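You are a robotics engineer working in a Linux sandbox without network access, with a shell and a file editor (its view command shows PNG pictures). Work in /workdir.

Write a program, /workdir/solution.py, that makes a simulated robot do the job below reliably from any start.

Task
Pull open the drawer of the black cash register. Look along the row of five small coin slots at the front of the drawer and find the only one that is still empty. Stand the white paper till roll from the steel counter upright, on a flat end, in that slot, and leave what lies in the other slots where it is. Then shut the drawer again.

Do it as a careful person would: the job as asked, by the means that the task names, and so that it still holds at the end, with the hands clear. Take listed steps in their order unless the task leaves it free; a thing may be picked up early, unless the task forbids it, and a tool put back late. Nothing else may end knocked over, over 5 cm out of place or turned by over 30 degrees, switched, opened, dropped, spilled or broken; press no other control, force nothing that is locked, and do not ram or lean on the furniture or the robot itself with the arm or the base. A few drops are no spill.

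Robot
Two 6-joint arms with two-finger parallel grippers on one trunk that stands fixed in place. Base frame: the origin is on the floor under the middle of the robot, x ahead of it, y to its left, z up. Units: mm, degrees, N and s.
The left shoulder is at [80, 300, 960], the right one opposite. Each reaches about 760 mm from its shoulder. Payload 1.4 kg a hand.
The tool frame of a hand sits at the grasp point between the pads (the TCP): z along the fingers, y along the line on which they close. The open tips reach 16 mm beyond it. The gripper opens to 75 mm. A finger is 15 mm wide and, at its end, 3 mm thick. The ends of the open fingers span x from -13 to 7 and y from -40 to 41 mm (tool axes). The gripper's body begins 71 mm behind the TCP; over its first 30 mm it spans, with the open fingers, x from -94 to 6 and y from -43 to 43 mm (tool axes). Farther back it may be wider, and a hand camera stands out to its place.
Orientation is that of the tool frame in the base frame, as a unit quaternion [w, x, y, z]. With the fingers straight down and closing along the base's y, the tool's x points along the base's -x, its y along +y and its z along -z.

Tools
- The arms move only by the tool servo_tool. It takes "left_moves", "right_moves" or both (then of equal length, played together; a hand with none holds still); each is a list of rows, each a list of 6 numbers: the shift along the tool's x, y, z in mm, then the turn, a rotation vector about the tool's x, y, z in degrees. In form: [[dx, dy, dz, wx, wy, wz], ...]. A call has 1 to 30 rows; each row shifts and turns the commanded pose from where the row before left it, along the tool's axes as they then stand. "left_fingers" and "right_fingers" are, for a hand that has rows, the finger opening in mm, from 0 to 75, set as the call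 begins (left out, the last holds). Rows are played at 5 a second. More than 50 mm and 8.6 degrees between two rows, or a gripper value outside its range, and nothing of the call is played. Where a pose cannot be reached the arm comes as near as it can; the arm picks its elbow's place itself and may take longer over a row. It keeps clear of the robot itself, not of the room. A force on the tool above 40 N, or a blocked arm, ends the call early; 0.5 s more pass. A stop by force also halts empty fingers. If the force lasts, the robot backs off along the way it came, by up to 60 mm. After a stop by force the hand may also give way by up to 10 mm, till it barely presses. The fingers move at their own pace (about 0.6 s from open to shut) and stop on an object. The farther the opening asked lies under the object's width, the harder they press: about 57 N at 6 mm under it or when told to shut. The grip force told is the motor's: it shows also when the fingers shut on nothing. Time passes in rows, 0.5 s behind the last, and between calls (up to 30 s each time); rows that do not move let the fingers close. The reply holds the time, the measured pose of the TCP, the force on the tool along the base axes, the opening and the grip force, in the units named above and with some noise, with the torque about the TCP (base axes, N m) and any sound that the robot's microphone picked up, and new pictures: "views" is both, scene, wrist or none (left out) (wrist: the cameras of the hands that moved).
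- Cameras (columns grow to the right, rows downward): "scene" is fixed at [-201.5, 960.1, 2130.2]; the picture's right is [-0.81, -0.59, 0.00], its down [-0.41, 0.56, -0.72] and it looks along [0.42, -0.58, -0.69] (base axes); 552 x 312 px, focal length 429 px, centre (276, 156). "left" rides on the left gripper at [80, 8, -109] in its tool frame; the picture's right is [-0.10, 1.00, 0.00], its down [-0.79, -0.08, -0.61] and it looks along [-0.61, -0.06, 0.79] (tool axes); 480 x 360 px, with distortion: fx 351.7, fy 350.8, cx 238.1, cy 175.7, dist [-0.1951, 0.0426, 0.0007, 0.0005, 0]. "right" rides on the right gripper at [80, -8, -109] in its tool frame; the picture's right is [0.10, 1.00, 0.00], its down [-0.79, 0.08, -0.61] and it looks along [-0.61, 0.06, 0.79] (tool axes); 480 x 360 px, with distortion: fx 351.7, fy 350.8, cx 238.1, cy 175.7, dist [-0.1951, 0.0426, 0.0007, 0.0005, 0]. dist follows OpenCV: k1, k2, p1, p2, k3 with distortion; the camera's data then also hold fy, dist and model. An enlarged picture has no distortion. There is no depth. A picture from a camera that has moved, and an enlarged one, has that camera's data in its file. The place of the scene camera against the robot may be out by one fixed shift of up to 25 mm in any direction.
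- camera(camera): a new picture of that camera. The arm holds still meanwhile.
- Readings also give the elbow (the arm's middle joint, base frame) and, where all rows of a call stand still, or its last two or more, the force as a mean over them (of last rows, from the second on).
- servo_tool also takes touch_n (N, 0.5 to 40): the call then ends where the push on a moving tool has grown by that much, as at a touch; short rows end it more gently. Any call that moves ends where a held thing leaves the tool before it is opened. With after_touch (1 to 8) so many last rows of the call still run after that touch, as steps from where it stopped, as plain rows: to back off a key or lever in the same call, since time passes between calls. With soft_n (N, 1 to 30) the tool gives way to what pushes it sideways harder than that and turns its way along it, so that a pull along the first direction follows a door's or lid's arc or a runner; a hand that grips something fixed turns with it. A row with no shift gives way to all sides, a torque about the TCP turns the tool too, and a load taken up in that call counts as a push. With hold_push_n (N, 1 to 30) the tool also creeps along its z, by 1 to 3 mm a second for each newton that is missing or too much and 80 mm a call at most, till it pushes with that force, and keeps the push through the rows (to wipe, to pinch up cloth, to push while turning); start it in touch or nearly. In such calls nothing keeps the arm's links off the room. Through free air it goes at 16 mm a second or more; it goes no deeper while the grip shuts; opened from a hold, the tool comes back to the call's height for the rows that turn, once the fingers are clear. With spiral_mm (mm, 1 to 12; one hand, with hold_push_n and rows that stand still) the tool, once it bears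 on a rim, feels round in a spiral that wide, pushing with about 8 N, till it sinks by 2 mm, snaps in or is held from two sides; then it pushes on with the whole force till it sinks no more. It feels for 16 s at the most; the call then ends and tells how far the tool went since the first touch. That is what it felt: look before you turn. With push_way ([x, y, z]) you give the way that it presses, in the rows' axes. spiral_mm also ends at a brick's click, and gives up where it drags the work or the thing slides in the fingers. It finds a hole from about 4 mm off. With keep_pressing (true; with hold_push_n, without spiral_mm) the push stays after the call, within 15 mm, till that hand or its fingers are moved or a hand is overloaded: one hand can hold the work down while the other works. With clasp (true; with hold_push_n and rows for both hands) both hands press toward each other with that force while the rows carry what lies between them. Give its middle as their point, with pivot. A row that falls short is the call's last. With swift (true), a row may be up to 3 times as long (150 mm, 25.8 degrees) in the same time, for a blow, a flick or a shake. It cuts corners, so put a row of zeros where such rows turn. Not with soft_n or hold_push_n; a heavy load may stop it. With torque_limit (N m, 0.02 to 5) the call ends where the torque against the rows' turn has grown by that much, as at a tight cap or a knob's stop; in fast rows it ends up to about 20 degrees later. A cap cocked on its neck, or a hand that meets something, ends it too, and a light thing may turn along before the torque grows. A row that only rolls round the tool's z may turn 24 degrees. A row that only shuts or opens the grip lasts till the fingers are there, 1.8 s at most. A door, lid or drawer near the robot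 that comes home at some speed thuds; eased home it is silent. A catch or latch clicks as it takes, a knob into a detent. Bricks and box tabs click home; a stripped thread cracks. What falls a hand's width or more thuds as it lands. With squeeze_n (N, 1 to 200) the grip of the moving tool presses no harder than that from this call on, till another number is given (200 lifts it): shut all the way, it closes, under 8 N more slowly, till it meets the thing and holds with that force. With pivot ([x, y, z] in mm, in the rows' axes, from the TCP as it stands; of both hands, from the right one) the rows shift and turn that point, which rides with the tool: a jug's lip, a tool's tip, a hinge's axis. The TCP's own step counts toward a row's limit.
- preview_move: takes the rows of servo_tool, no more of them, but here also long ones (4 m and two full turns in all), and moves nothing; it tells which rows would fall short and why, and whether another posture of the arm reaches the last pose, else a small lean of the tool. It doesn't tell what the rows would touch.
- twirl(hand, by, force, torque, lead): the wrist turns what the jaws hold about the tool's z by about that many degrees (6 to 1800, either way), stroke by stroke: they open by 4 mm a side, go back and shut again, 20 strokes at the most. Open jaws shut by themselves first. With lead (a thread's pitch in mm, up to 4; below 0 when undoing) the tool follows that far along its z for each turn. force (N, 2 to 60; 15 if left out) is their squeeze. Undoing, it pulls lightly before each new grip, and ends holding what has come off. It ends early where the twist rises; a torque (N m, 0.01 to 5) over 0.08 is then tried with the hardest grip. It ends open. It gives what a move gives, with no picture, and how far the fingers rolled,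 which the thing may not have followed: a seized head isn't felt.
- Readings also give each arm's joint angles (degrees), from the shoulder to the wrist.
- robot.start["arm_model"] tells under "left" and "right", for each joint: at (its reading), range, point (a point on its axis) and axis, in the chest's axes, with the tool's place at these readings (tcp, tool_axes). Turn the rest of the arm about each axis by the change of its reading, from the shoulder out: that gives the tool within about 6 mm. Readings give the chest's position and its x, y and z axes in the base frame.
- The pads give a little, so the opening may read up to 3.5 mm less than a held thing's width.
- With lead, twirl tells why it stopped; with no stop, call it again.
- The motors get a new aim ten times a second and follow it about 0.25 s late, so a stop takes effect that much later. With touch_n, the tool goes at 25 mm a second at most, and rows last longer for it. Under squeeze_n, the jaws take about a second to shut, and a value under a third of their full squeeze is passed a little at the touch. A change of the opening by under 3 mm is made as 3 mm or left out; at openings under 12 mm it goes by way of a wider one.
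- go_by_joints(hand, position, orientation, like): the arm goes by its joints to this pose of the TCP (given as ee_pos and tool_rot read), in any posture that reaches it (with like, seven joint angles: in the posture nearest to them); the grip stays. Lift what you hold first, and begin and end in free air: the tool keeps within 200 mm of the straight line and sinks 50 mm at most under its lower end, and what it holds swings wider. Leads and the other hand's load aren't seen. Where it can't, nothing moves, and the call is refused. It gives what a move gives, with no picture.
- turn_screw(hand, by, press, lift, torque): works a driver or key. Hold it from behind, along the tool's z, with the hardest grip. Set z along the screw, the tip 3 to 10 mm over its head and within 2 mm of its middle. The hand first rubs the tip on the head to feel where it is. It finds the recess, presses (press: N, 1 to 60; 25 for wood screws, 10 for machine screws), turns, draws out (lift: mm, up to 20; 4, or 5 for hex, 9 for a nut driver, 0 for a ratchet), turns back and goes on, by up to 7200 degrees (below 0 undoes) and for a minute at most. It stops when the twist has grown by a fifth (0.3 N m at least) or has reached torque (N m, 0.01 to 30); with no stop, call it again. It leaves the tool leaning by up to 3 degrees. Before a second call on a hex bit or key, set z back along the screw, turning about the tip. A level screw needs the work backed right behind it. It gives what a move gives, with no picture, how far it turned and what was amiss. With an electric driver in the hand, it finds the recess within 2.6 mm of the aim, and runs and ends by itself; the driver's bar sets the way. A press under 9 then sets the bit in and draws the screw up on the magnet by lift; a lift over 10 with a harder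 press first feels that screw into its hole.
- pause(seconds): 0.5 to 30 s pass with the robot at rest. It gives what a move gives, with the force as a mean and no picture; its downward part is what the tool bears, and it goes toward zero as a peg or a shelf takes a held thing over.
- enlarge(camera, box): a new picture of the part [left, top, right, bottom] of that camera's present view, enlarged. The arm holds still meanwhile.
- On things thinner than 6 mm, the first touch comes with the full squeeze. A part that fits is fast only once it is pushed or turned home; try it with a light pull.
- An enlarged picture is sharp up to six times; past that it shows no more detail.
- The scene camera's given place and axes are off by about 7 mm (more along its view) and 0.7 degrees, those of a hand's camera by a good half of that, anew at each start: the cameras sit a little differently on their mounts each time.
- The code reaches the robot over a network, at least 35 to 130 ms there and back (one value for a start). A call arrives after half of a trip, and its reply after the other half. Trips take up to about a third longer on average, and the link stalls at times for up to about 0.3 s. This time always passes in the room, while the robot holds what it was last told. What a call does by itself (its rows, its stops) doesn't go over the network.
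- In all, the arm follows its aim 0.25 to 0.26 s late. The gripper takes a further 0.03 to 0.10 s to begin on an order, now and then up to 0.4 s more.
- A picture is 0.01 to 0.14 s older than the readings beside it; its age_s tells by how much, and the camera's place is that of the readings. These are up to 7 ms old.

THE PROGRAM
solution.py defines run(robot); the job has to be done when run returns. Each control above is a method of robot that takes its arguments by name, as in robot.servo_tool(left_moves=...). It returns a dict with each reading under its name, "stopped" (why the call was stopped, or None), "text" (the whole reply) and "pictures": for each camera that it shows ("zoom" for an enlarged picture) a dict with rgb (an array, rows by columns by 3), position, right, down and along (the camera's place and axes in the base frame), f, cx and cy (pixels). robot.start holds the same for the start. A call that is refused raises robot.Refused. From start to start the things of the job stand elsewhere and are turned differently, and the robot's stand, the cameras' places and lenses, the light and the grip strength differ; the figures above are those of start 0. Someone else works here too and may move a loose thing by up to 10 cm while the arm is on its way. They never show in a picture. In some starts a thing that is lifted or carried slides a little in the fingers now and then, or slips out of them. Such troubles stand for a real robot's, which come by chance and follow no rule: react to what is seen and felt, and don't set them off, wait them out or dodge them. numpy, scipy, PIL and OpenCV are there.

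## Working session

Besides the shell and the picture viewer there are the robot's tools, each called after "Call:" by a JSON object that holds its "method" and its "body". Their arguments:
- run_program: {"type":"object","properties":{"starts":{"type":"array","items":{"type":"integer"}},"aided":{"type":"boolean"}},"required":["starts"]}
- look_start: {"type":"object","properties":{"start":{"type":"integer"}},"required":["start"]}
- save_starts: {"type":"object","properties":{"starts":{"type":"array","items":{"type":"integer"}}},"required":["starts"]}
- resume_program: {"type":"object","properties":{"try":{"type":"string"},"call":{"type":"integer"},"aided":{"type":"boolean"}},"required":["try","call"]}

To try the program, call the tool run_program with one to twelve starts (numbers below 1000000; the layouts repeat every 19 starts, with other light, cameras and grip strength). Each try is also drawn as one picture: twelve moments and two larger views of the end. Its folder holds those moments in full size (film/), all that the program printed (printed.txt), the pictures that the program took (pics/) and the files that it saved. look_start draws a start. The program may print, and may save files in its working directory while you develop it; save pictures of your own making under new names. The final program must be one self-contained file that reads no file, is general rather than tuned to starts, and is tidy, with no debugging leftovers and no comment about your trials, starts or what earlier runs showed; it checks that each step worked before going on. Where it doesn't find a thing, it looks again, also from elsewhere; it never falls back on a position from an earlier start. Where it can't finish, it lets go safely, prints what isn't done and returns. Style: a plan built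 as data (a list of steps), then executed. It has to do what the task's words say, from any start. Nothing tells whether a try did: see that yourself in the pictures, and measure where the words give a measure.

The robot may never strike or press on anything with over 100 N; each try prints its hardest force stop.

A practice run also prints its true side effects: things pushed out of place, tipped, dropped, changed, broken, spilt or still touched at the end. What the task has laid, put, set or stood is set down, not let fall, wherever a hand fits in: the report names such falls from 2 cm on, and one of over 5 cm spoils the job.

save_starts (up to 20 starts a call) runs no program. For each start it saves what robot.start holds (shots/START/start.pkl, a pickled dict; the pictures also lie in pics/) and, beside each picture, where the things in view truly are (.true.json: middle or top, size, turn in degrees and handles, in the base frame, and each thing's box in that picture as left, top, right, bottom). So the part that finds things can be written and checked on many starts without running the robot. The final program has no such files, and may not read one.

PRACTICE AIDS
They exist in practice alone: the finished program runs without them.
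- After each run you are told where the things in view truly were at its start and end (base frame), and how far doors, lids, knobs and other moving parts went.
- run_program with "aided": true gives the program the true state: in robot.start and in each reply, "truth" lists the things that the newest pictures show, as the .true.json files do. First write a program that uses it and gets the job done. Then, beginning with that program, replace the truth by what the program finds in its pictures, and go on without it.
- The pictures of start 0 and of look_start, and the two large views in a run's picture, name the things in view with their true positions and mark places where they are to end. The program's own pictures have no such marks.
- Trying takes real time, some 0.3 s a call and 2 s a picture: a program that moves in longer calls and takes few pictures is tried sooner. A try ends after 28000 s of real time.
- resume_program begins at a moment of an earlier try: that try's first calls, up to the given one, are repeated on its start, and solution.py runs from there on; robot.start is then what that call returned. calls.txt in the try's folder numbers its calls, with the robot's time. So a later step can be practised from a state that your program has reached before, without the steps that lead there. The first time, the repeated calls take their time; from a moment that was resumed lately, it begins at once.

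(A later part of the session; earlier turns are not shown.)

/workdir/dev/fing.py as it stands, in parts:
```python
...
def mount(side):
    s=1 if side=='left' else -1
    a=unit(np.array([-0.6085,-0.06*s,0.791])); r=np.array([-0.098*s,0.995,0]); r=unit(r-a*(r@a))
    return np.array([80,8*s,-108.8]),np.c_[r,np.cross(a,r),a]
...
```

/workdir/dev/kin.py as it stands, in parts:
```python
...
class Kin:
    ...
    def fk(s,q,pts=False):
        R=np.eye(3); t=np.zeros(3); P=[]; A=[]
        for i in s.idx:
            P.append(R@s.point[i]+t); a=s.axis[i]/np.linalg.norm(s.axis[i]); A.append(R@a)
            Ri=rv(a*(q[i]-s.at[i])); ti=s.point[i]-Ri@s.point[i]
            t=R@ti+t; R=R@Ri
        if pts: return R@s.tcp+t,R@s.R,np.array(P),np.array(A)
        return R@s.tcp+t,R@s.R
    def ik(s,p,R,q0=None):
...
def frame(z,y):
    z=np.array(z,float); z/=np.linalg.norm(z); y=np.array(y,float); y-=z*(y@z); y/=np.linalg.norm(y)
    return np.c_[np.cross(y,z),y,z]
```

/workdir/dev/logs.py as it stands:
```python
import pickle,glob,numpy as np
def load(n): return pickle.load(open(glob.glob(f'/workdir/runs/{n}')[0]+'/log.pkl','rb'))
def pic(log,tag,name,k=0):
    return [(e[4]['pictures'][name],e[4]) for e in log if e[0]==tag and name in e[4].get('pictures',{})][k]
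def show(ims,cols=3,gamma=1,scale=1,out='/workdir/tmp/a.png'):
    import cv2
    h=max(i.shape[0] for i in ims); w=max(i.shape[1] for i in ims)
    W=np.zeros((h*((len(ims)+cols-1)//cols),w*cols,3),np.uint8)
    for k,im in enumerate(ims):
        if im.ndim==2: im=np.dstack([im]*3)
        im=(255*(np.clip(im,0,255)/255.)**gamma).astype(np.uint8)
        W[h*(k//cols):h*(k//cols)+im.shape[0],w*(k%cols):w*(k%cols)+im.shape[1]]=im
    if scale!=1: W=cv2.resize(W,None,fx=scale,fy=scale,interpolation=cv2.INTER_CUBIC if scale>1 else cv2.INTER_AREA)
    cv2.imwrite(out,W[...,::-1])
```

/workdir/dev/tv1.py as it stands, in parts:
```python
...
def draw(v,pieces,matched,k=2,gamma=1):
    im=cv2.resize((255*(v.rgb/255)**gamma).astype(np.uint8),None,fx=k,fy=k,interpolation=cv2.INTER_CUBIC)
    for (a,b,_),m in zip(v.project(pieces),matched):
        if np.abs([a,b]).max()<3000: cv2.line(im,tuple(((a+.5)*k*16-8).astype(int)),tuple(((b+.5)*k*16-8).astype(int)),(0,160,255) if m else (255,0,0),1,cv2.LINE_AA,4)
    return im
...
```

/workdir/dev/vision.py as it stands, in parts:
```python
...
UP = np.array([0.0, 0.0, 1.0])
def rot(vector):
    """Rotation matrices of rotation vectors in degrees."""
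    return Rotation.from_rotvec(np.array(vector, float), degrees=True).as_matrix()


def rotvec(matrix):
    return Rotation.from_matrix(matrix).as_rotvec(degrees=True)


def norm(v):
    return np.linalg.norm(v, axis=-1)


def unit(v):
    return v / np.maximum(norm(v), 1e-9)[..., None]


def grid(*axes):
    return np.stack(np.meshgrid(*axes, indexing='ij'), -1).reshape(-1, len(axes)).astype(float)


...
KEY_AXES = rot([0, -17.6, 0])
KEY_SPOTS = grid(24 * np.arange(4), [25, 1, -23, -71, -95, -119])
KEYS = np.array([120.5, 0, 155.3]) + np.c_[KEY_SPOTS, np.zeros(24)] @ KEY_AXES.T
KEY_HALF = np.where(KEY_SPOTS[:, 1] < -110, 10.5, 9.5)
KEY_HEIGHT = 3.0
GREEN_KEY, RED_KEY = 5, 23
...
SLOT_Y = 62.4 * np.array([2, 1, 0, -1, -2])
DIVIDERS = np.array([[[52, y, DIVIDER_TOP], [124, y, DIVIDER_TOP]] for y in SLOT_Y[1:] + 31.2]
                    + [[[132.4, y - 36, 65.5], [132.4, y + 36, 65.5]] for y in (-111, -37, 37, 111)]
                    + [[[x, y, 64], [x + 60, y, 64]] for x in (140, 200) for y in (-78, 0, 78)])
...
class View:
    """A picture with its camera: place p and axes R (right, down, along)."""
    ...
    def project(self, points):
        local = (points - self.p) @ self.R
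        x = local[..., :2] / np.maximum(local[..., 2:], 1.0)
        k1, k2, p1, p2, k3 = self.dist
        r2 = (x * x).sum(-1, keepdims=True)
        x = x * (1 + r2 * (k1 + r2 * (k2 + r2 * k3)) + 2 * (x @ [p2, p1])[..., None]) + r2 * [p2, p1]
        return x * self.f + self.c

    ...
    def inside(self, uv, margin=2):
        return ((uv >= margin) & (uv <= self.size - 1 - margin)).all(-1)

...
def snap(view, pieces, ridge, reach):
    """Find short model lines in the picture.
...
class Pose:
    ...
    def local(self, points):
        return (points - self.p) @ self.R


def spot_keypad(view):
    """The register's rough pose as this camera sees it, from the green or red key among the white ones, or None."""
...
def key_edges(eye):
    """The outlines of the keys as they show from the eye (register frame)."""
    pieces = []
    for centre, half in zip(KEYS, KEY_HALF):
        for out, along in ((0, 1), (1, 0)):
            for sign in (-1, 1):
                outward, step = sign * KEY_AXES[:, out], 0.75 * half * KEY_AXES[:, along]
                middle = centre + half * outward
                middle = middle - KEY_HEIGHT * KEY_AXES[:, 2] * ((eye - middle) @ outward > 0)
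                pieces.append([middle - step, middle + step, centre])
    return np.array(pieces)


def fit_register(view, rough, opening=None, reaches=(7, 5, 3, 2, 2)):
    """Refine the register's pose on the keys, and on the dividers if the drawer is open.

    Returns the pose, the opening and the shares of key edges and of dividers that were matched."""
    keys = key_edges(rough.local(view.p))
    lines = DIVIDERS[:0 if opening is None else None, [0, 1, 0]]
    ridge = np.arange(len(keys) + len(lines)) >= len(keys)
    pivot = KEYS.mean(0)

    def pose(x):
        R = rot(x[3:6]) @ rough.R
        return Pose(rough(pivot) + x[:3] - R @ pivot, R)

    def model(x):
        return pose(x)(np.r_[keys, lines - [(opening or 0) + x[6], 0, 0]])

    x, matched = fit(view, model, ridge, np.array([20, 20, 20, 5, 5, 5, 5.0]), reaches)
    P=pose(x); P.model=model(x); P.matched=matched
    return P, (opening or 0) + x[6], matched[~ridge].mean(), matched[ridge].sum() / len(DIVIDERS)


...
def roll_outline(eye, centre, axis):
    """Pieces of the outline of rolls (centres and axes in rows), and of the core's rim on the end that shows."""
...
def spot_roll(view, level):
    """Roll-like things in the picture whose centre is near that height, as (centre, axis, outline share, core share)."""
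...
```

View /workdir/tmp/a.png

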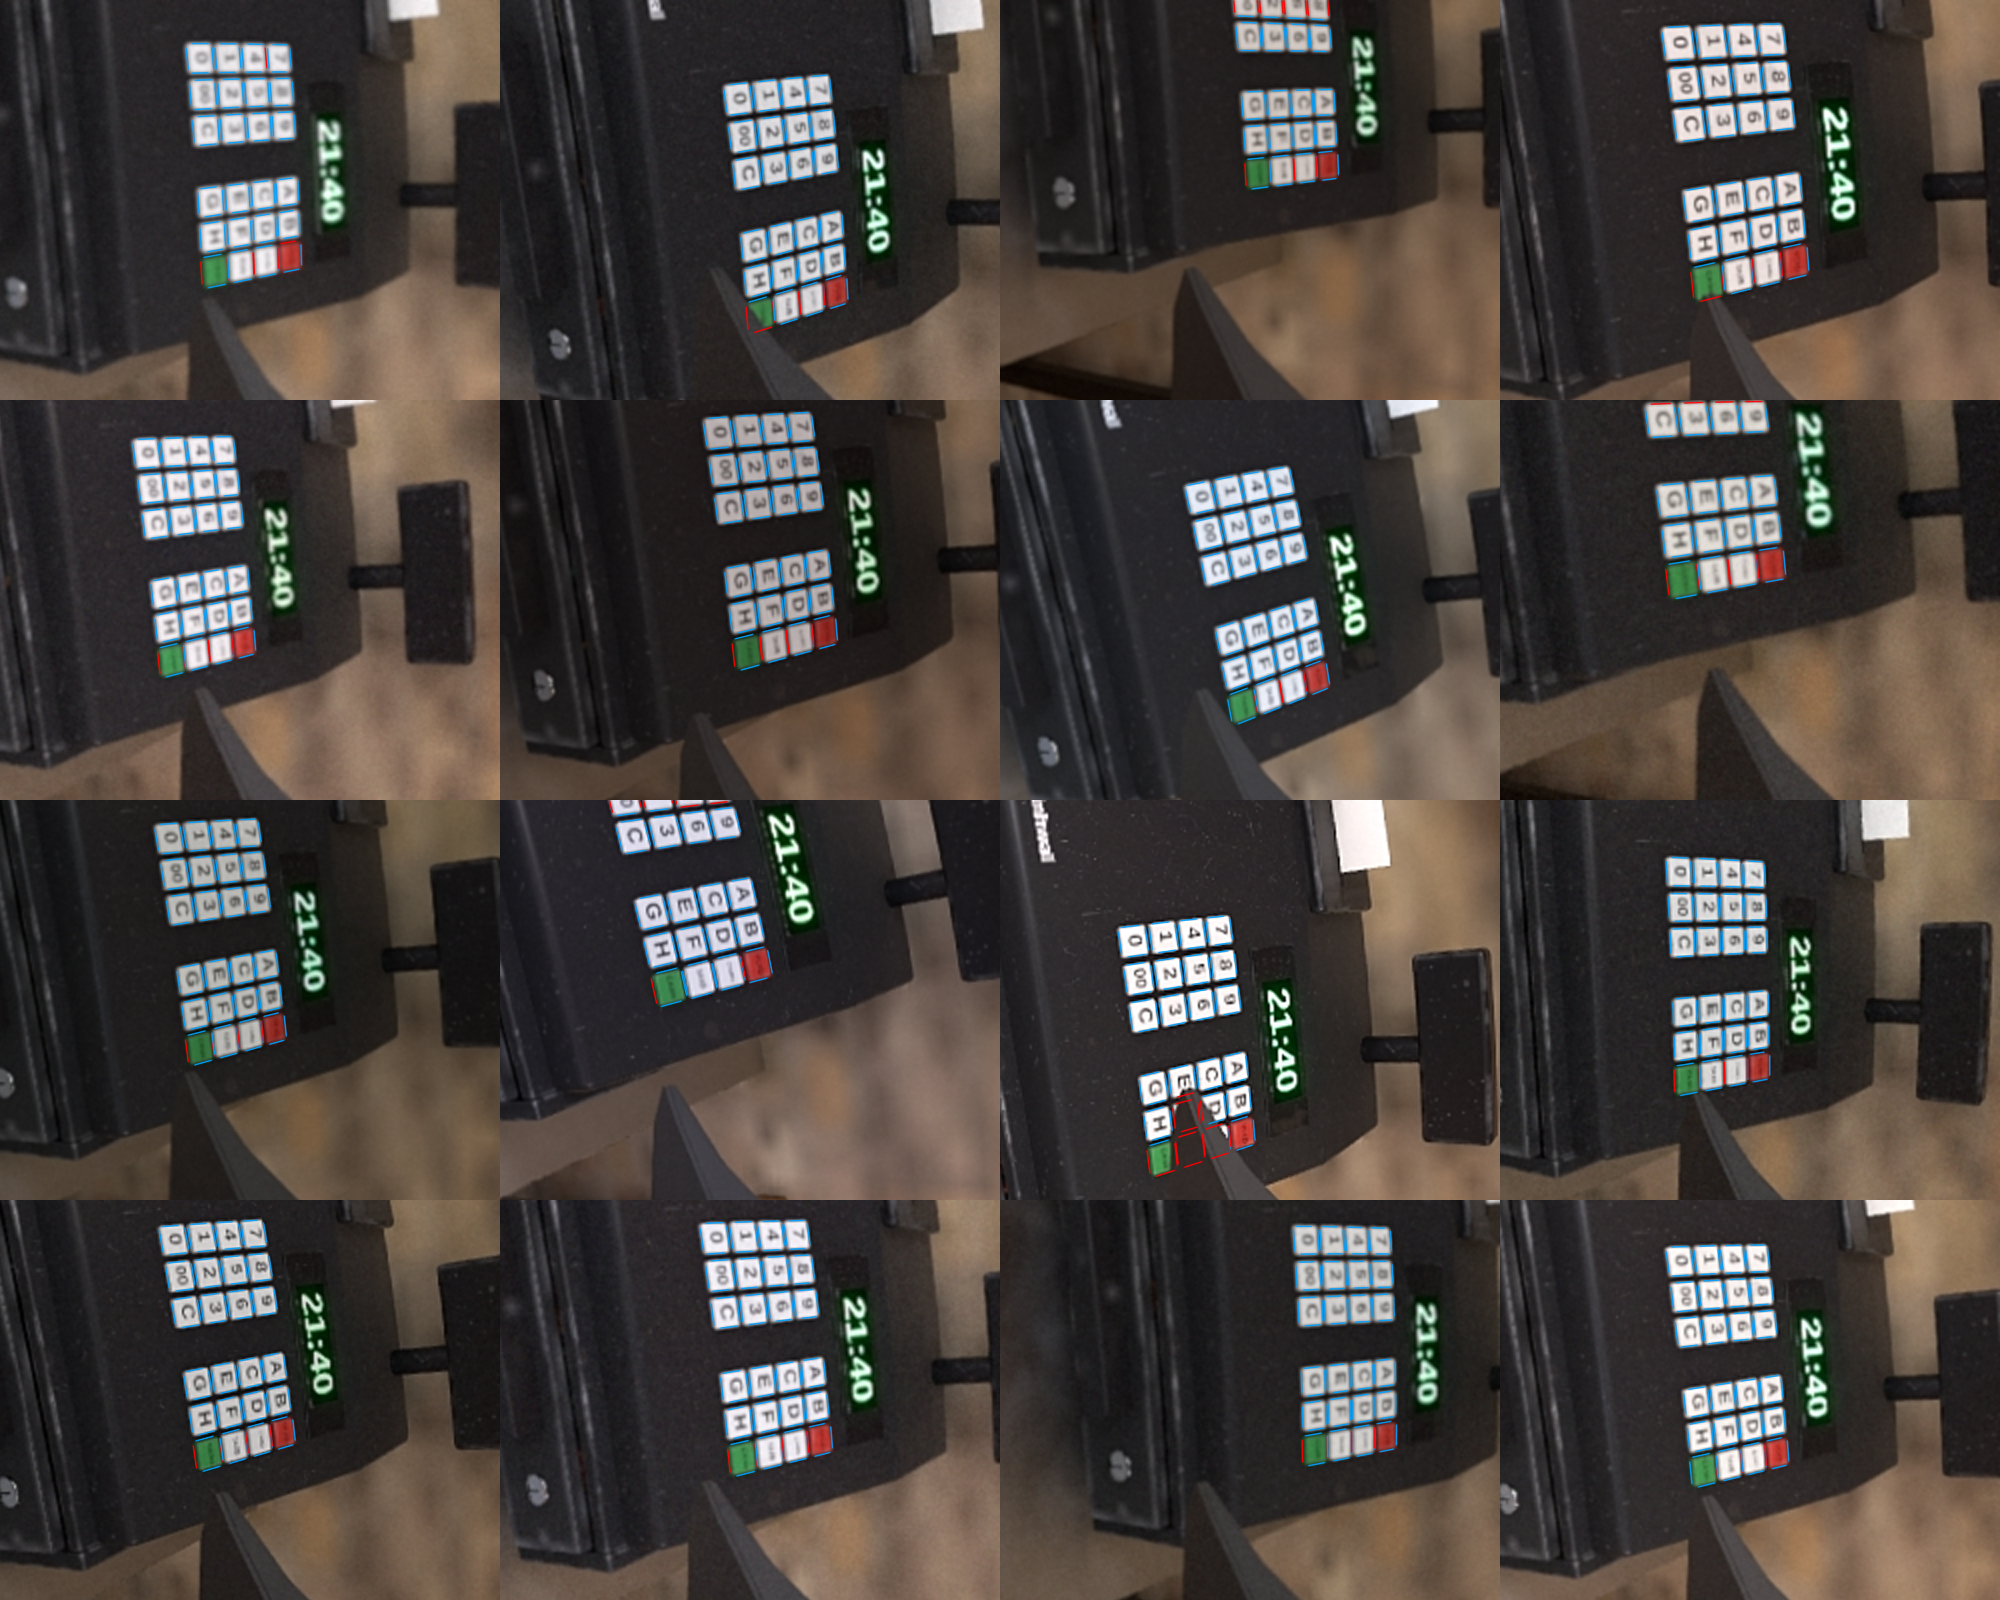

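```bash
cd /workdir; cat > dev/tv2.py <<'E'
from tv1 import *
import vision as V
S=[2,3,4,5,6,7,8,10,11,12,13,14,15,16,17,18]
rows=[]
for s in S:
    L=load(f'00[89]_start{s}')
    for tag in('pad','scene_pad'):
        v=View(pic(L,tag,'zoom')[0]); P=spot_keypad(v)
        if P is None: continue
        Q,_,m,_=fit_register(v,P); Q,_,m2,_=fit_register(v,Q)
        if tag=='pad' and s==17: print(m,m2,Q.p,rotvec(Q.R))
        eye=Q.local(v.p); pcs=key_edges(eye)
        f,n,c=snap(v,Q(pcs),np.zeros(96,bool),2.5)
        # outward offset in mm
        k=0
        for i in range(24):
            for out in(0,1):
                for sg in(-1,1):
                    o=sg*KEY_AXES[:,out]; mid=pcs[k,:2].mean(0); u=v.project(Q(mid))
                    jo=(v.project(Q(mid+o))-u)@n[k]; jh=(v.project(Q(mid-KEY_AXES[:,2]))-u)@n[k]; vis=(eye-mid)@o>0
                    if c[k]>20 and i not in(5,23): rows.append((s,tag=='pad',i%6==5,out,sg,vis,(f[k]-u)@n[k],jo,jh*vis))
                    k+=1
A=np.array(rows,float)
for cam in(0,1):
  for big in(0,1):
    for out in(0,1):
        a=A[(A[:,1]==cam)&(A[:,2]==big)&(A[:,3]==out)]
        r=least_squares(lambda x:a[:,7]*x[0]+a[:,8]*x[1]-a[:,6],[0,0],loss='cauchy',f_scale=.3)
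        print('wrist' if cam else 'scene','big',big,'dir',out,len(a),np.round(r.x,2).tolist(),np.median(np.abs(r.fun)).round(2))
ims=[]
for s in S:
    L=load(f'00[89]_start{s}'); c,r=pic(L,'rollview','left'); v=View(c); t=time.time()
    F=spot_roll(v,925); tr=[t for t in r['truth'] if 'roll' in t['name']][0]['centre']
    print(s,tr,[(f[0]-tr,f[1].round(2).tolist(),round(f[2],2),round(f[3],2),round(float(f[4]),2)) for f in F[:3]],round(time.time()-t,1))
    u=v.project(F[0][0]); im=np.pad(draw(v,*F[0][5],4),((200,200),(200,200),(0,0))); x,y=(u*4).astype(int)+200
    ims.append(im[y-170:y+170,x-150:x+150])
show(ims,6)
E
python3 dev/tv2.py 2>&1 | sed 's/np.float64//g; s/array//g'
```

```text
0.7083333333333334 0.8541666666666666 [784.3 -87.8 947. ] [ 3.2 -5.7 -0.1]
scene big 0 dir 0 508 [-0.03, 0.07] 0.07
scene big 0 dir 1 480 [0.04, 0.02] 0.13
scene big 1 dir 0 40 [-0.97, -0.09] 0.09
scene big 1 dir 1 39 [-0.89, -0.39] 0.11
wrist big 0 dir 0 593 [0.02, -0.02] 0.03
wrist big 0 dir 1 601 [0.14, -0.43] 0.12
wrist big 1 dir 0 61 [-0.91, -0.21] 0.1
wrist big 1 dir 1 60 [-0.91, -0.21] 0.1
2 [518.0, 290.0, 925.0] [(([3.6, 3.4, 3. ]), [0.0, -0.0, 1.0], (0.97), (1.0), 0.63), (([21.1,  3.3,  0.2]), [0.02, 1.0, 0.02], (0.53), (1.0), 0.45), (([ 1581.3, -1376. ,  -172.4]), [0.25, 0.03, 0.97], (0.53), (0.38), 0.19)] 1.0
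3 [666.0, 126.0, 925.0] [(([-26.6, -11.9, -41.5]), [0.06, -0.04, 1.0], (1.0), (1.0), 0.58), (([-33. ,  -8.2, -37.4]), [0.76, -0.44, 0.47], (0.84), (0.0), 0.49), (([ 56.9, 467.9,  70.9]), [0.45, -0.89, -0.08], (0.47), (0.5), 0.31)] 1.8
4 [642.0, 190.0, 925.0] [(([ 0.9, -6.2, -4.1]), [-0.02, 0.0, 1.0], (0.91), (1.0), 0.59), (([ 4.2, -6.9, -6.6]), [0.91, -0.26, 0.34], (0.97), (0.0), 0.51), (([-162.3,   -3.7,  -68.9]), [0.03, 0.01, 1.0], (0.31), (0.25), 0.21)] 1.6
5 [526.0, 261.0, 925.0] [(([ 5.9, -5.8, -1.4]), [-0.02, 0.0, 1.0], (1.0), (1.0), 0.63), (([ 1.5, -5.2,  2.2]), [0.95, -0.16, 0.28], (0.75), (0.0), 0.49), (([ 510.5, -707.5,   85. ]), [0.95, -0.26, 0.18], (0.59), (0.38), 0.36)] 1.0
6 [601.0, 195.0, 925.0] [(([9.6, 3.9, 1.6]), [-0.02, 0.01, 1.0], (1.0), (1.0), 0.6), (([5.8, 5.3, 3.6]), [0.85, -0.29, 0.43], (0.88), (0.0), 0.51)] 0.7
7 [622.0, 305.0, 925.0] [(([-15.2,   5.9, -25.5]), [0.04, -0.02, 1.0], (0.91), (1.0), 0.58), (([-22.7,   5.8, -20.3]), [0.92, -0.0, 0.38], (0.78), (0.0), 0.48), (([ 539.7, -785.8,  -16.4]), [0.04, -0.16, 0.99], (0.59), (0.5), 0.31)] 1.9
8 [572.0, 174.0, 925.0] [(([12.6, -5.3, 16.4]), [-0.04, 0.05, 1.0], (0.91), (1.0), 0.62), (([14.5, -5.9, 15. ]), [0.92, -0.32, 0.23], (0.78), (0.0), 0.5), (([930.6, 245.9, 120.6]), [0.1, -0.99, -0.01], (0.53), (0.75), 0.21)] 1.4
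10 [556.0, 355.0, 925.0] [(([15.5, -6.4,  9.1]), [-0.06, 0.02, 1.0], (0.97), (1.0), 0.61), (([35.2, -4.6,  6.8]), [0.09, -1.0, 0.03], (0.56), (0.0), 0.45), (([230.1, -12.4, 137.9]), [0.2, -0.01, 0.98], (0.47), (0.12), 0.22)] 0.9
11 [554.0, 225.0, 925.0] [(([-13.6,  -0.1, -11.6]), [0.05, 0.02, 1.0], (1.0), (1.0), 0.6), (([ 753.6, -325.4,  135.8]), [0.05, 0.02, 1.0], (1.0), (0.5), 0.42), (([ 674.3, -294.5,  144.4]), [0.38, 0.92, 0.05], (0.69), (0.5), 0.42)] 0.9
12 [467.0, 249.0, 925.0] [(([ 2.7,  0.1, -5.6]), [0.0, 0.01, 1.0], (0.78), (1.0), 0.58), (([ 750.7, -284.4,  168.4]), [0.07, 0.01, 1.0], (0.69), (0.5), 0.4), (([ 20.1,  -7.6, -11.2]), [0.39, 0.92, -0.02], (0.53), (1.0), 0.44)] 1.9
13 [478.0, 211.0, 925.0] [(([ -7.4,  -7.5, -11.2]), [0.02, 0.0, 1.0], (0.91), (1.0), 0.61), (([ 452.7, -532.9,   59.1]), [0.88, -0.48, -0.04], (0.75), (0.12), 0.44), (([  9.6, -14.5, -16.7]), [0.38, 0.92, 0.01], (0.5), (0.5), 0.45)] 1.9
14 [569.0, 320.0, 925.0] [(([ 3.6, -0.3,  1. ]), [-0.03, 0.0, 1.0], (1.0), (1.0), 0.6), (([22.6, -1.5, -1.2]), [-0.06, -1.0, 0.01], (0.56), (0.5), 0.46)] 0.7
15 [631.0, 282.0, 925.0] [(([ 0. , 13.3,  4.1]), [-0.03, 0.0, 1.0], (1.0), (1.0), 0.59), (([-4.7, 13.7,  6.7]), [0.89, -0.06, 0.44], (0.84), (0.0), 0.5), (([ -91.7, -158.3, -192. ]), [0.57, 0.82, -0.06], (0.31), (0.0), 0.16)] 1.0
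16 [640.0, 258.0, 925.0] [(([-5.9, -2.3, -9.6]), [0.0, 0.01, 1.0], (1.0), (1.0), 0.57), (([-11.4,  -1. ,  -6.4]), [0.89, -0.17, 0.41], (0.88), (0.0), 0.5), (([ 565.5, -794.7,   33.9]), [-0.2, -0.18, 0.96], (0.75), (0.0), 0.35)] 1.0
17 [569.0, 252.0, 925.0] [(([-10.7,  18.4, -17. ]), [0.05, -0.03, 1.0], (1.0), (1.0), 0.65), (([ 545.9, -236.4,  144.4]), [0.1, -0.01, 0.99], (0.66), (0.5), 0.45), (([ 568.3, -244.6,  142.1]), [0.37, 0.93, -0.04], (0.66), (0.5), 0.48)] 1.5
18 [605.0, 196.0, 925.0] [(([ -1.6,  -5.6, -13.9]), [0.02, 0.0, 1.0], (1.0), (1.0), 0.59), (([ 742.7, -331.4,  156.5]), [-0.26, 0.16, 0.95], (0.94), (0.5), 0.45), (([ 17.5, -13.8, -16.9]), [0.4, 0.92, -0.01], (0.59), (0.38), 0.46)] 1.0
```

View /workdir/tmp/a.png

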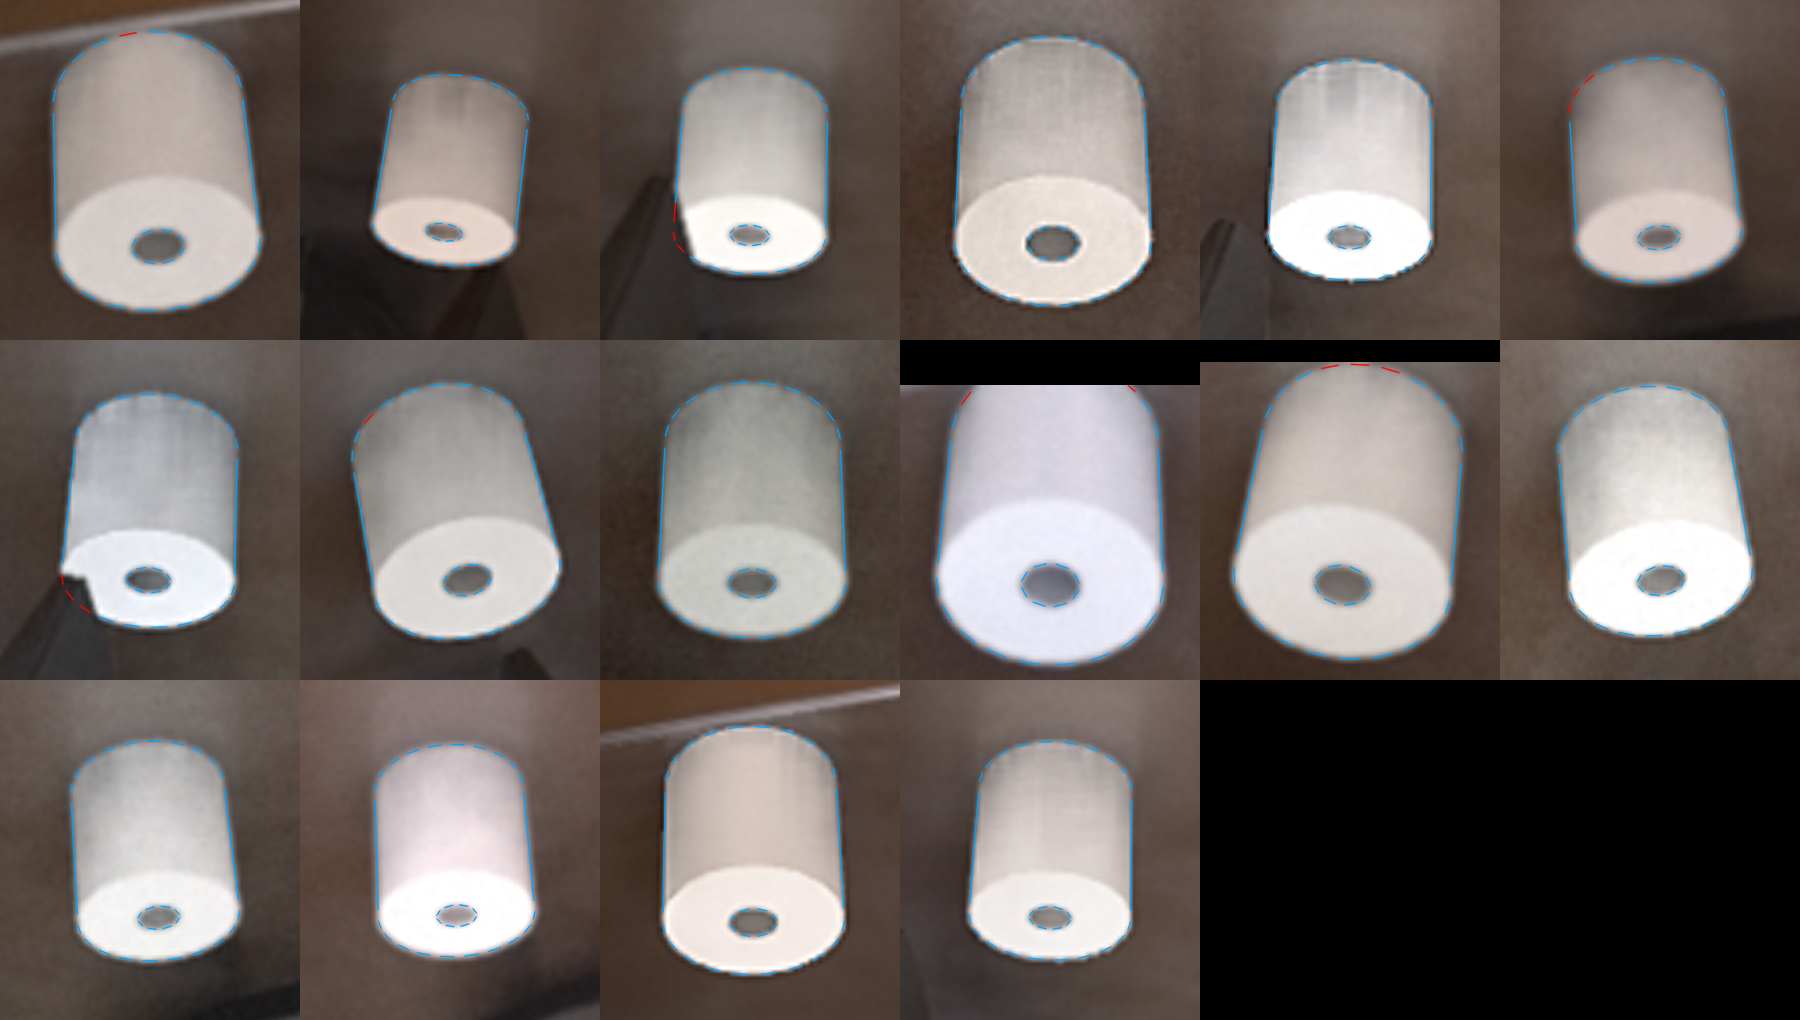

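```bash
cd /workdir; python3 - <<'E'
import re
s=open('dev/vision.py').read()
s=s.replace("KEY_HALF = np.where(KEY_SPOTS[:, 1] < -110, 10.5, 9.5)\nKEY_HEIGHT = 3.0","KEY_HALF, KEY_HEIGHT = 9.5, 2.9")
s=s.replace("for centre, half in zip(KEYS, KEY_HALF):","for centre in KEYS:").replace("0.75 * half *","0.75 * KEY_HALF *").replace("centre + half * outward","centre + KEY_HALF * outward")
s=s.replace("reaches=(7, 5, 3, 2, 2)","reaches=(7, 5, 4, 3, 3, 2, 2)")
open('dev/vision.py','w').write(s)
E
cat > dev/tv3.py <<'E'
from tv1 import *
ims=[]
for s in [6,8,11,13,14,15,18]:
    L=load(f'00[89]_start{s}'); c,r=pic(L,'top','right'); v=View(c)
    op=[t for t in r['truth'] if 'drawer' in t['name']][0]['now']
    P=spot_keypad(v)
    if P is None: print(s,None); continue
    Q,_,m,_=fit_register(v,P); Q2,o,m2,d=fit_register(v,Q,op,(10,8,5,3,3,2))
    print(s,round(P.score,2),m,m2,d,op,o,Q.local(v.p),Q2.local(v.p),rotvec(Q.R),rotvec(Q2.R))
    ims.append(draw(v,Q2.model,Q2.matched,2,0.6))
show(ims,2)
E
python3 dev/tv3.py
```

```text
6 0.62 0.3125 0.3020833333333333 0.21428571428571427 276.9 275.9745219677812 [-338.6  -22.5  370.8] [-323.1  -23.9  405.8] [-7.4  9.4  0.4] [-7.6  5.2  0.7]
8 None
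11 None
13 0.66 0.5 0.5 1.0 244.0 244.41678503713405 [-273.7    4.5  408.6] [-271.7    4.8  411.9] [-1.1  1.2  0.1] [-1.1  0.7  0.1]
14 0.81 0.5416666666666666 0.5729166666666666 0.21428571428571427 271.2 271.1467528051266 [-369.6  -23.3  283.5] [-369.5  -25.5  285. ] [ 1.1 18.9 -7.2] [ 1.1 18.7 -7.5]
15 None
18 None
```

View /workdir/tmp/a.png

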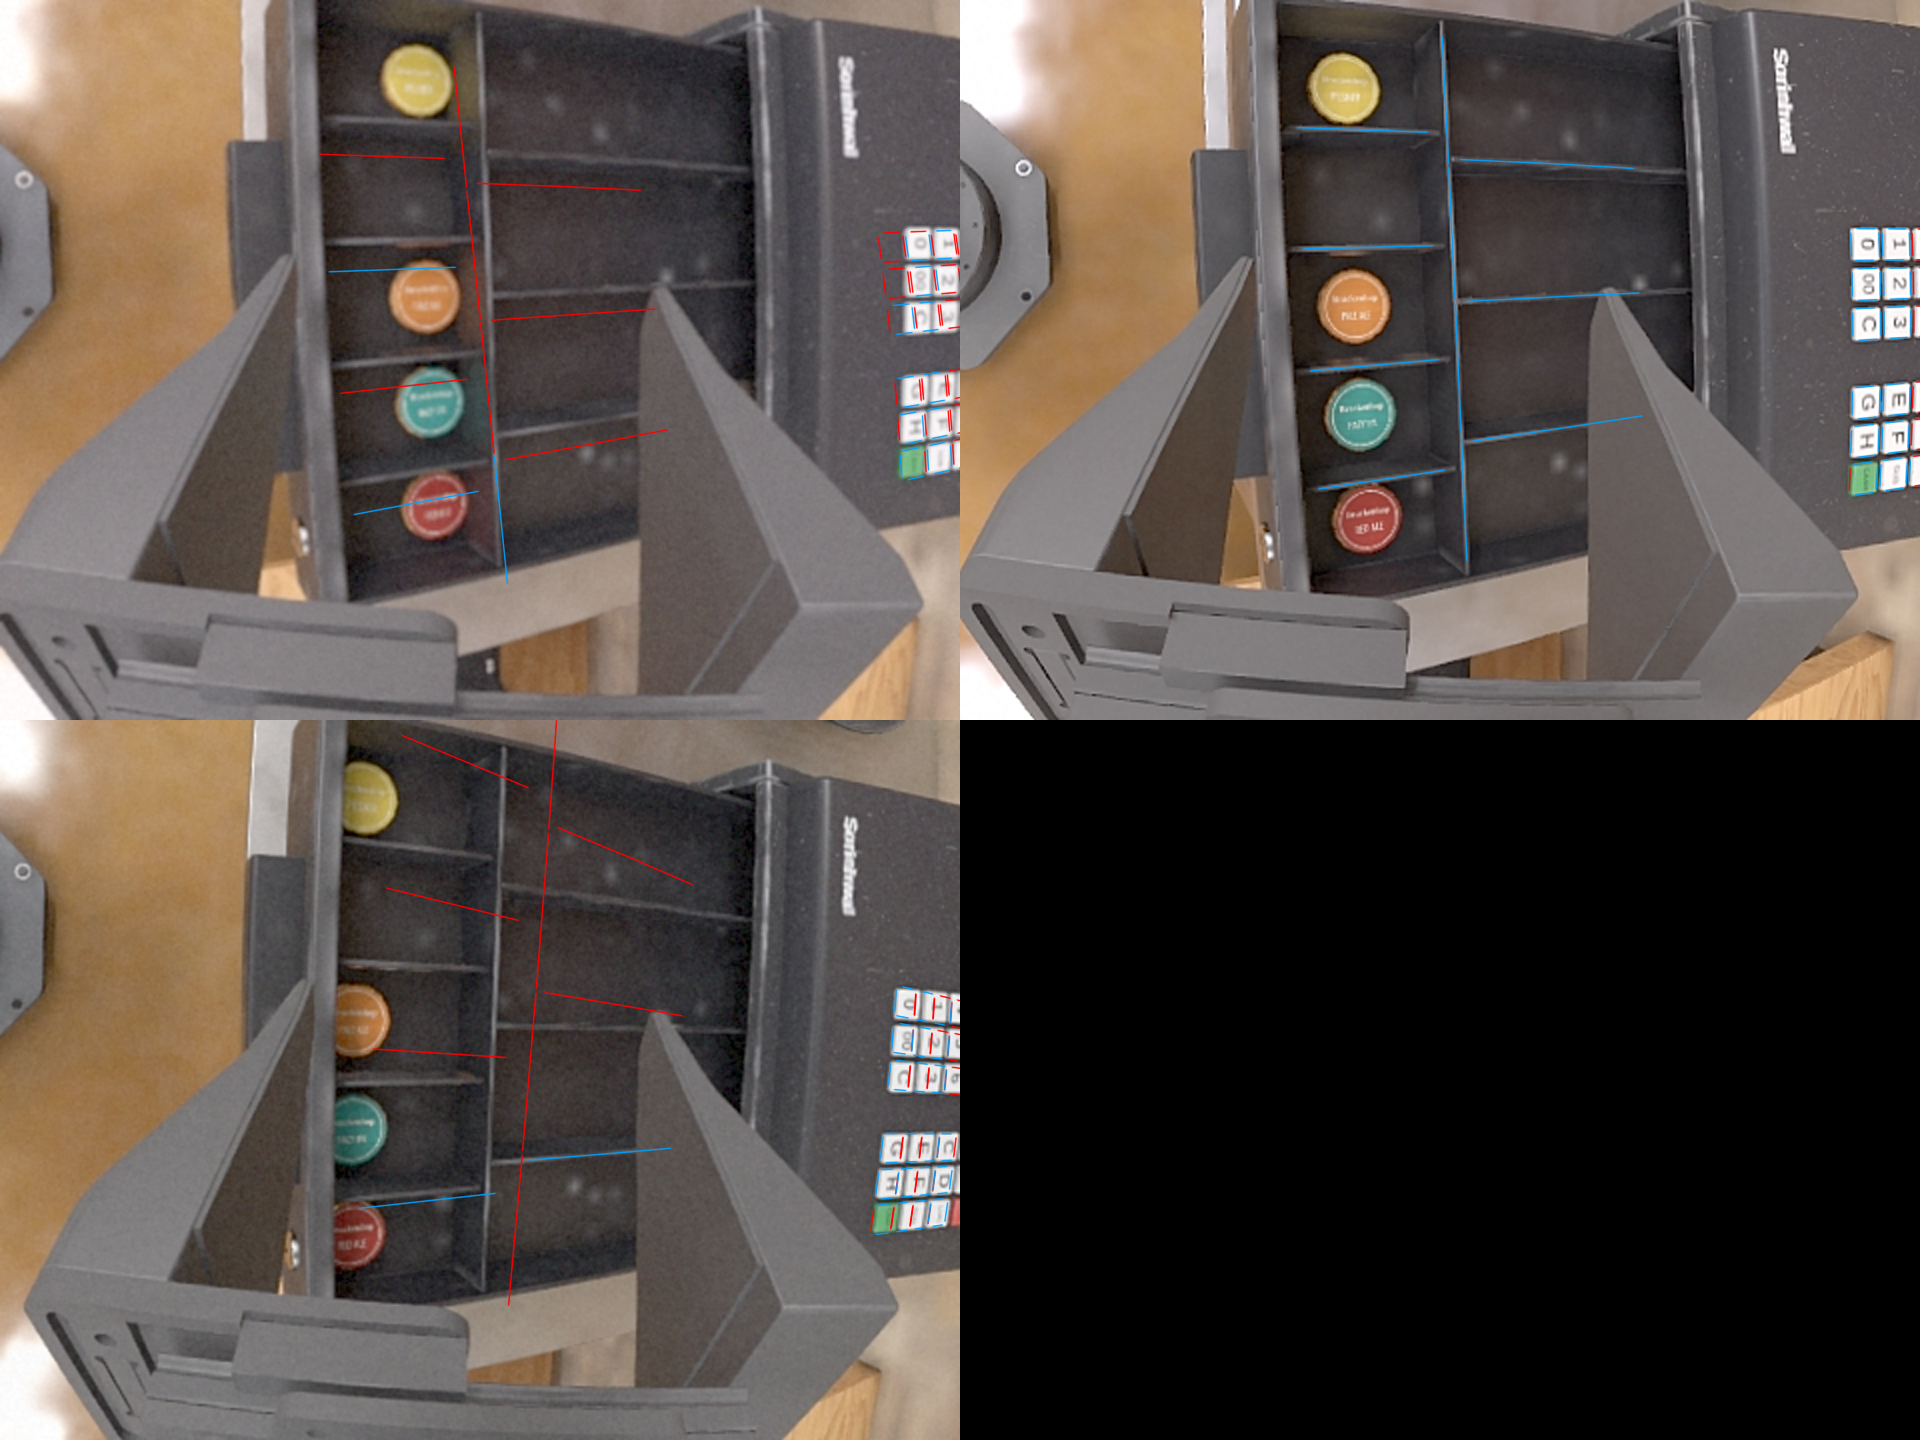

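```bash
cd /workdir; cat > dev/obs.py <<'E'
import sys; sys.path.insert(0,'dev')
from tv1 import *
from kin import Kin,frame
from fing import mount
from scipy.spatial import ConvexHull
st=pickle.load(open('shots/0/start.pkl','rb'))
KR=Kin(st,'right'); KL=Kin(st,'left')
def slant(az,pitch,roll=0):
    a,t=np.radians([az,pitch])
    return frame([np.cos(t)*np.cos(a),np.cos(t)*np.sin(a),-np.sin(t)],[-np.sin(a),np.cos(a),0])@rot([0,0,roll])
def hulls(h):
    out=[]
    for s in(1,-1):
        out.append(np.array([[x,s*(h+y),z] for xs,ys,z in(((6.6,0),(0,2.5),16),((6.6,-15),(0,3),8),((6.6,-60),(0,25),-62)) for x in xs for y in ys]))
    out.append(grid([-94,8],[-max(45,h+25),max(45,h+25)],[-62,-110]))
    out.append(grid([-80,-8],[-36,36],[-110,-220]))
    return out
def cam(): return grid([62,98],[-10,26],[-127,-91])
EQ={h:[ConvexHull(H).equations for H in hulls(h)] for h in(0,25,37.5)}
def blocked(eye,pts,T,h,pad=0):
    a=T.local(eye); b=T.local(pts); bl=np.zeros(len(pts),bool)
    for E in EQ[h]:
        da=E[:,:3]@a+E[:,3]-pad; db=b@E[:,:3].T+E[:,3]-pad
        t=da/(da-db+1e-9)
        t0=np.where(da>0,np.where(db>0,9,t),0).max(1); t1=np.where((da<=0)&(db>0),t,1).min(1)
        bl|=t0<t1
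    return bl
def evaluate(x,h,op,hy=-100,hx=706,verbose=False):
    O=np.array([hx,hy,900.]); slot=O+[86-op,62.4,0]
    T=Pose(slot+x[:3],slant(*x[3:])); mp,mR=mount('right')
    v=View(st['pictures']['right']); v.p=T(mp); v.R=T.R@mR
    az=max(np.degrees(np.arctan2(slot[1]-300,slot[0]-60)),-40)
    def vis(P,m=22): return v.inside(v.project(P),m)&~blocked(v.p,P,T,h,8)
    keys=vis(O+KEYS).mean()
    fl=np.concatenate([O+[86-op,y,30]+grid([-30,0,30],[0],[0]) for y in SLOT_Y]); floor=vis(fl).mean()
    dv=vis((O+DIVIDERS-[op,0,0]).reshape(-1,3)).mean()
    rv=[];clear=1e9
    for zb in(72,110):
        c=slot+[0,0,zb+25]; L=Pose(c+[0,0,24],slant(az,45))
        P=roll_outline(v.p,c[None],UP[None])[0,:32,0]
        rv.append((vis(P)&~blocked(v.p,P,L,25)).mean())
        A=L(np.concatenate(hulls(25)+[cam()])); B=T(np.concatenate(hulls(h)+[cam()]))
        clear=min(clear,norm(A[:,None]-B).min())
    d=unit(v.p-slot-[0,0,90]); el=np.degrees(np.arcsin(min(unit((v.p-fl[[1,-2]])*[0,1,1])[:,2])))
    dist=norm(v.p-slot-[0,0,90])
    sc=2*keys+2*floor+dv+rv[0]*2+rv[1]-0.7*abs(d[1])-max(0,110-clear)/30-max(0,50-el)/10-dist/1000
    if verbose: print(x.round(),'h',h,'keys',round(keys,2),'floor',round(floor,2),'div',round(dv,2),'roll',np.round(rv,2).tolist(),'d',d.round(2).tolist(),'dist',round(dist),'el',round(el),'clear',round(clear))
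    return sc,T
def reach(T,q0):
    q,e=KR.ik(T.p,T.R,q0); m=np.minimum(q-KR.range[:,0],KR.range[:,1]-q)[KR.idx].min()
    return q,e,m
if __name__=='__main__':
  rng=np.random.default_rng(int(sys.argv[1]))
  for h in(0,37.5):
   for j6 in (-90,-40,0,50,100):
    best=[]
    def f(q):
        p,R=KR.fk(q); z=R[:,2]; az=np.degrees(np.arctan2(z[1],z[0])); pt=np.degrees(np.arcsin(-z[2])); ro=rotvec(slant(az,pt).T@R)[2]
        x=np.r_[p-[706+86-280,-100+62.4,900],az,pt,ro]
        return evaluate(x,h,280)[0],x
    lo=np.array([-70,-40,0,30,-78,12,max(j6-30,-105)]); hi=np.array([30,60,0,160,78,168,min(j6+30,105)])
    Q=rng.uniform(lo,hi,(700,7)); S=[f(q)[0] for q in Q]; q=Q[np.argmax(S)]; s=max(S)
    for it in range(700):
        q2=np.clip(q+rng.normal(0,10*0.996**it,7),lo,hi); s2=f(q2)[0]
        if s2>s: q,s=q2,s2
    print(round(s,2),q.round(),end=' '); evaluate(f(q)[1],h,280,verbose=True)
E
python3 dev/obs.py 0 > tmp/o0 & python3 dev/obs.py 1 > tmp/o1; wait; cat tmp/o0 tmp/o1
```

```text
6.14 [ -24.  -40.    0.   62.   77.   65. -105.] [-323. -285.  486.    1.    8. -101.] h 0 keys 1.0 floor 1.0 div 1.0 roll [0.75, 0.78] d [-0.6, -0.51, 0.61] dist 709 el 49 clear 381
6.22 [ 30.  -3.   0.  59.  72. 120. -57.] [-118. -202.  366.   -6.   33.  -79.] h 0 keys 0.96 floor 1.0 div 0.96 roll [0.75, 0.78] d [-0.46, -0.56, 0.68] dist 480 el 49 clear 144
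6.31 [ 28. -35.   0.  89.  76.  77.  30.] [-318. -124.  292.   45.   39.   40.] h 0 keys 1.0 floor 1.0 div 1.0 roll [0.72, 0.75] d [-0.84, -0.35, 0.42] dist 523 el 49 clear 241
6.24 [-16.  18.   0.  61.  74.  26.  79.] [ -46. -205.  314.   62.   23.  140.] h 0 keys 1.0 floor 1.0 div 0.82 roll [0.75, 0.75] d [-0.32, -0.58, 0.75] dist 424 el 51 clear 144
6.29 [-20. -11.   0. 101.  36.  28. 104.] [-102. -213.  322.   46.   16.  136.] h 0 keys 1.0 floor 1.0 div 0.86 roll [0.75, 0.75] d [-0.47, -0.53, 0.71] dist 444 el 51 clear 173
6.0 [ 27. -17.   0.  77.  77. 114. -76.] [-170. -241.  323.   -7.   43. -101.] h 37.5 keys 1.0 floor 1.0 div 1.0 roll [0.78, 0.78] d [-0.48, -0.61, 0.63] dist 510 el 46 clear 183
5.64 [ 30. -18.   0.  90.  68. 114. -61.] [-165. -216.  265.   -5.   45.  -88.] h 37.5 keys 1.0 floor 1.0 div 1.0 roll [0.78, 0.78] d [-0.54, -0.63, 0.56] dist 457 el 42 clear 156
5.47 [ 14. -23.   0.  86.  78.  96.   9.] [-231. -218.  252.    5.   51.    2.] h 37.5 keys 1.0 floor 1.0 div 0.96 roll [0.75, 0.75] d [-0.76, -0.5, 0.41] dist 473 el 41 clear 211
5.36 [-19. -21.   0.  87.  73.  26.  47.] [-229. -166.  352.   53.   19.   93.] h 37.5 keys 1.0 floor 0.8 div 0.57 roll [0.66, 0.66] d [-0.71, -0.4, 0.58] dist 504 el 53 clear 207
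6.13 [-19. -40.   0. 116.  62.  34.  93.] [-245. -163.  281.   47.   25.  136.] h 37.5 keys 1.0 floor 1.0 div 0.96 roll [0.62, 0.66] d [-0.72, -0.37, 0.59] dist 479 el 55 clear 211
5.91 [ 20. -33.   0.  76.  62. 108. -91.] [-220. -277.  447.    1.   14.  -96.] h 0 keys 1.0 floor 0.93 div 1.0 roll [0.78, 0.75] d [-0.51, -0.57, 0.64] dist 625 el 48 clear 297
3.65 [-33. -40.   0. 124.  26.  48. -70.] [-162. -358.  256.   10.   15.  -56.] h 0 keys 1.0 floor 1.0 div 1.0 roll [0.81, 0.84] d [-0.48, -0.83, 0.29] dist 542 el 23 clear 305
5.4 [-17. -40.   0.  98.  74.  29.  30.] [-308. -143.  323.   51.   19.   69.] h 0 keys 1.0 floor 0.6 div 0.89 roll [0.69, 0.75] d [-0.83, -0.35, 0.44] dist 529 el 50 clear 248
6.11 [ 14. -40.   0.  90.  78.  63.  27.] [-335. -138.  301.   47.   34.   47.] h 0 keys 1.0 floor 0.93 div 1.0 roll [0.75, 0.75] d [-0.84, -0.35, 0.41] dist 544 el 48 clear 263
5.86 [ 18. -40.   0. 110.  74.  81.  75.] [-296. -138.  206.   34.   54.   88.] h 0 keys 1.0 floor 0.73 div 0.93 roll [0.69, 0.72] d [-0.87, -0.25, 0.43] dist 461 el 56 clear 237
3.85 [ -45.  -40.    0.  160.  -78.   12. -105.] [-213. -285.  312.   37.   -9. -152.] h 37.5 keys 1.0 floor 0.6 div 0.54 roll [0.81, 0.78] d [-0.52, -0.69, 0.5] dist 554 el 37 clear 286
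5.3 [-15. -37.   0.  68.  78.  77. -70.] [-294. -308.  417.   -1.   19.  -65.] h 37.5 keys 1.0 floor 1.0 div 0.96 roll [0.78, 0.66] d [-0.63, -0.58, 0.52] dist 652 el 42 clear 344
6.07 [ 14. -27.   0.  88.  77.  73.  29.] [-267. -144.  270.   39.   46.   48.] h 37.5 keys 1.0 floor 1.0 div 0.71 roll [0.72, 0.75] d [-0.82, -0.37, 0.45] dist 483 el 49 clear 202
5.58 [ -7. -40.   0.  99.  62.  41.  62.] [-285. -131.  344.   46.   20.   86.] h 37.5 keys 1.0 floor 0.87 div 0.57 roll [0.66, 0.69] d [-0.8, -0.29, 0.53] dist 523 el 57 clear 217
5.25 [ 30. -36.   0. 101.  42.  87.  97.] [-228.  -72.  366.   33.   17.   98.] h 37.5 keys 1.0 floor 0.73 div 0.54 roll [0.59, 0.62] d [-0.75, -0.13, 0.65] dist 479 el 71 clear 139
```

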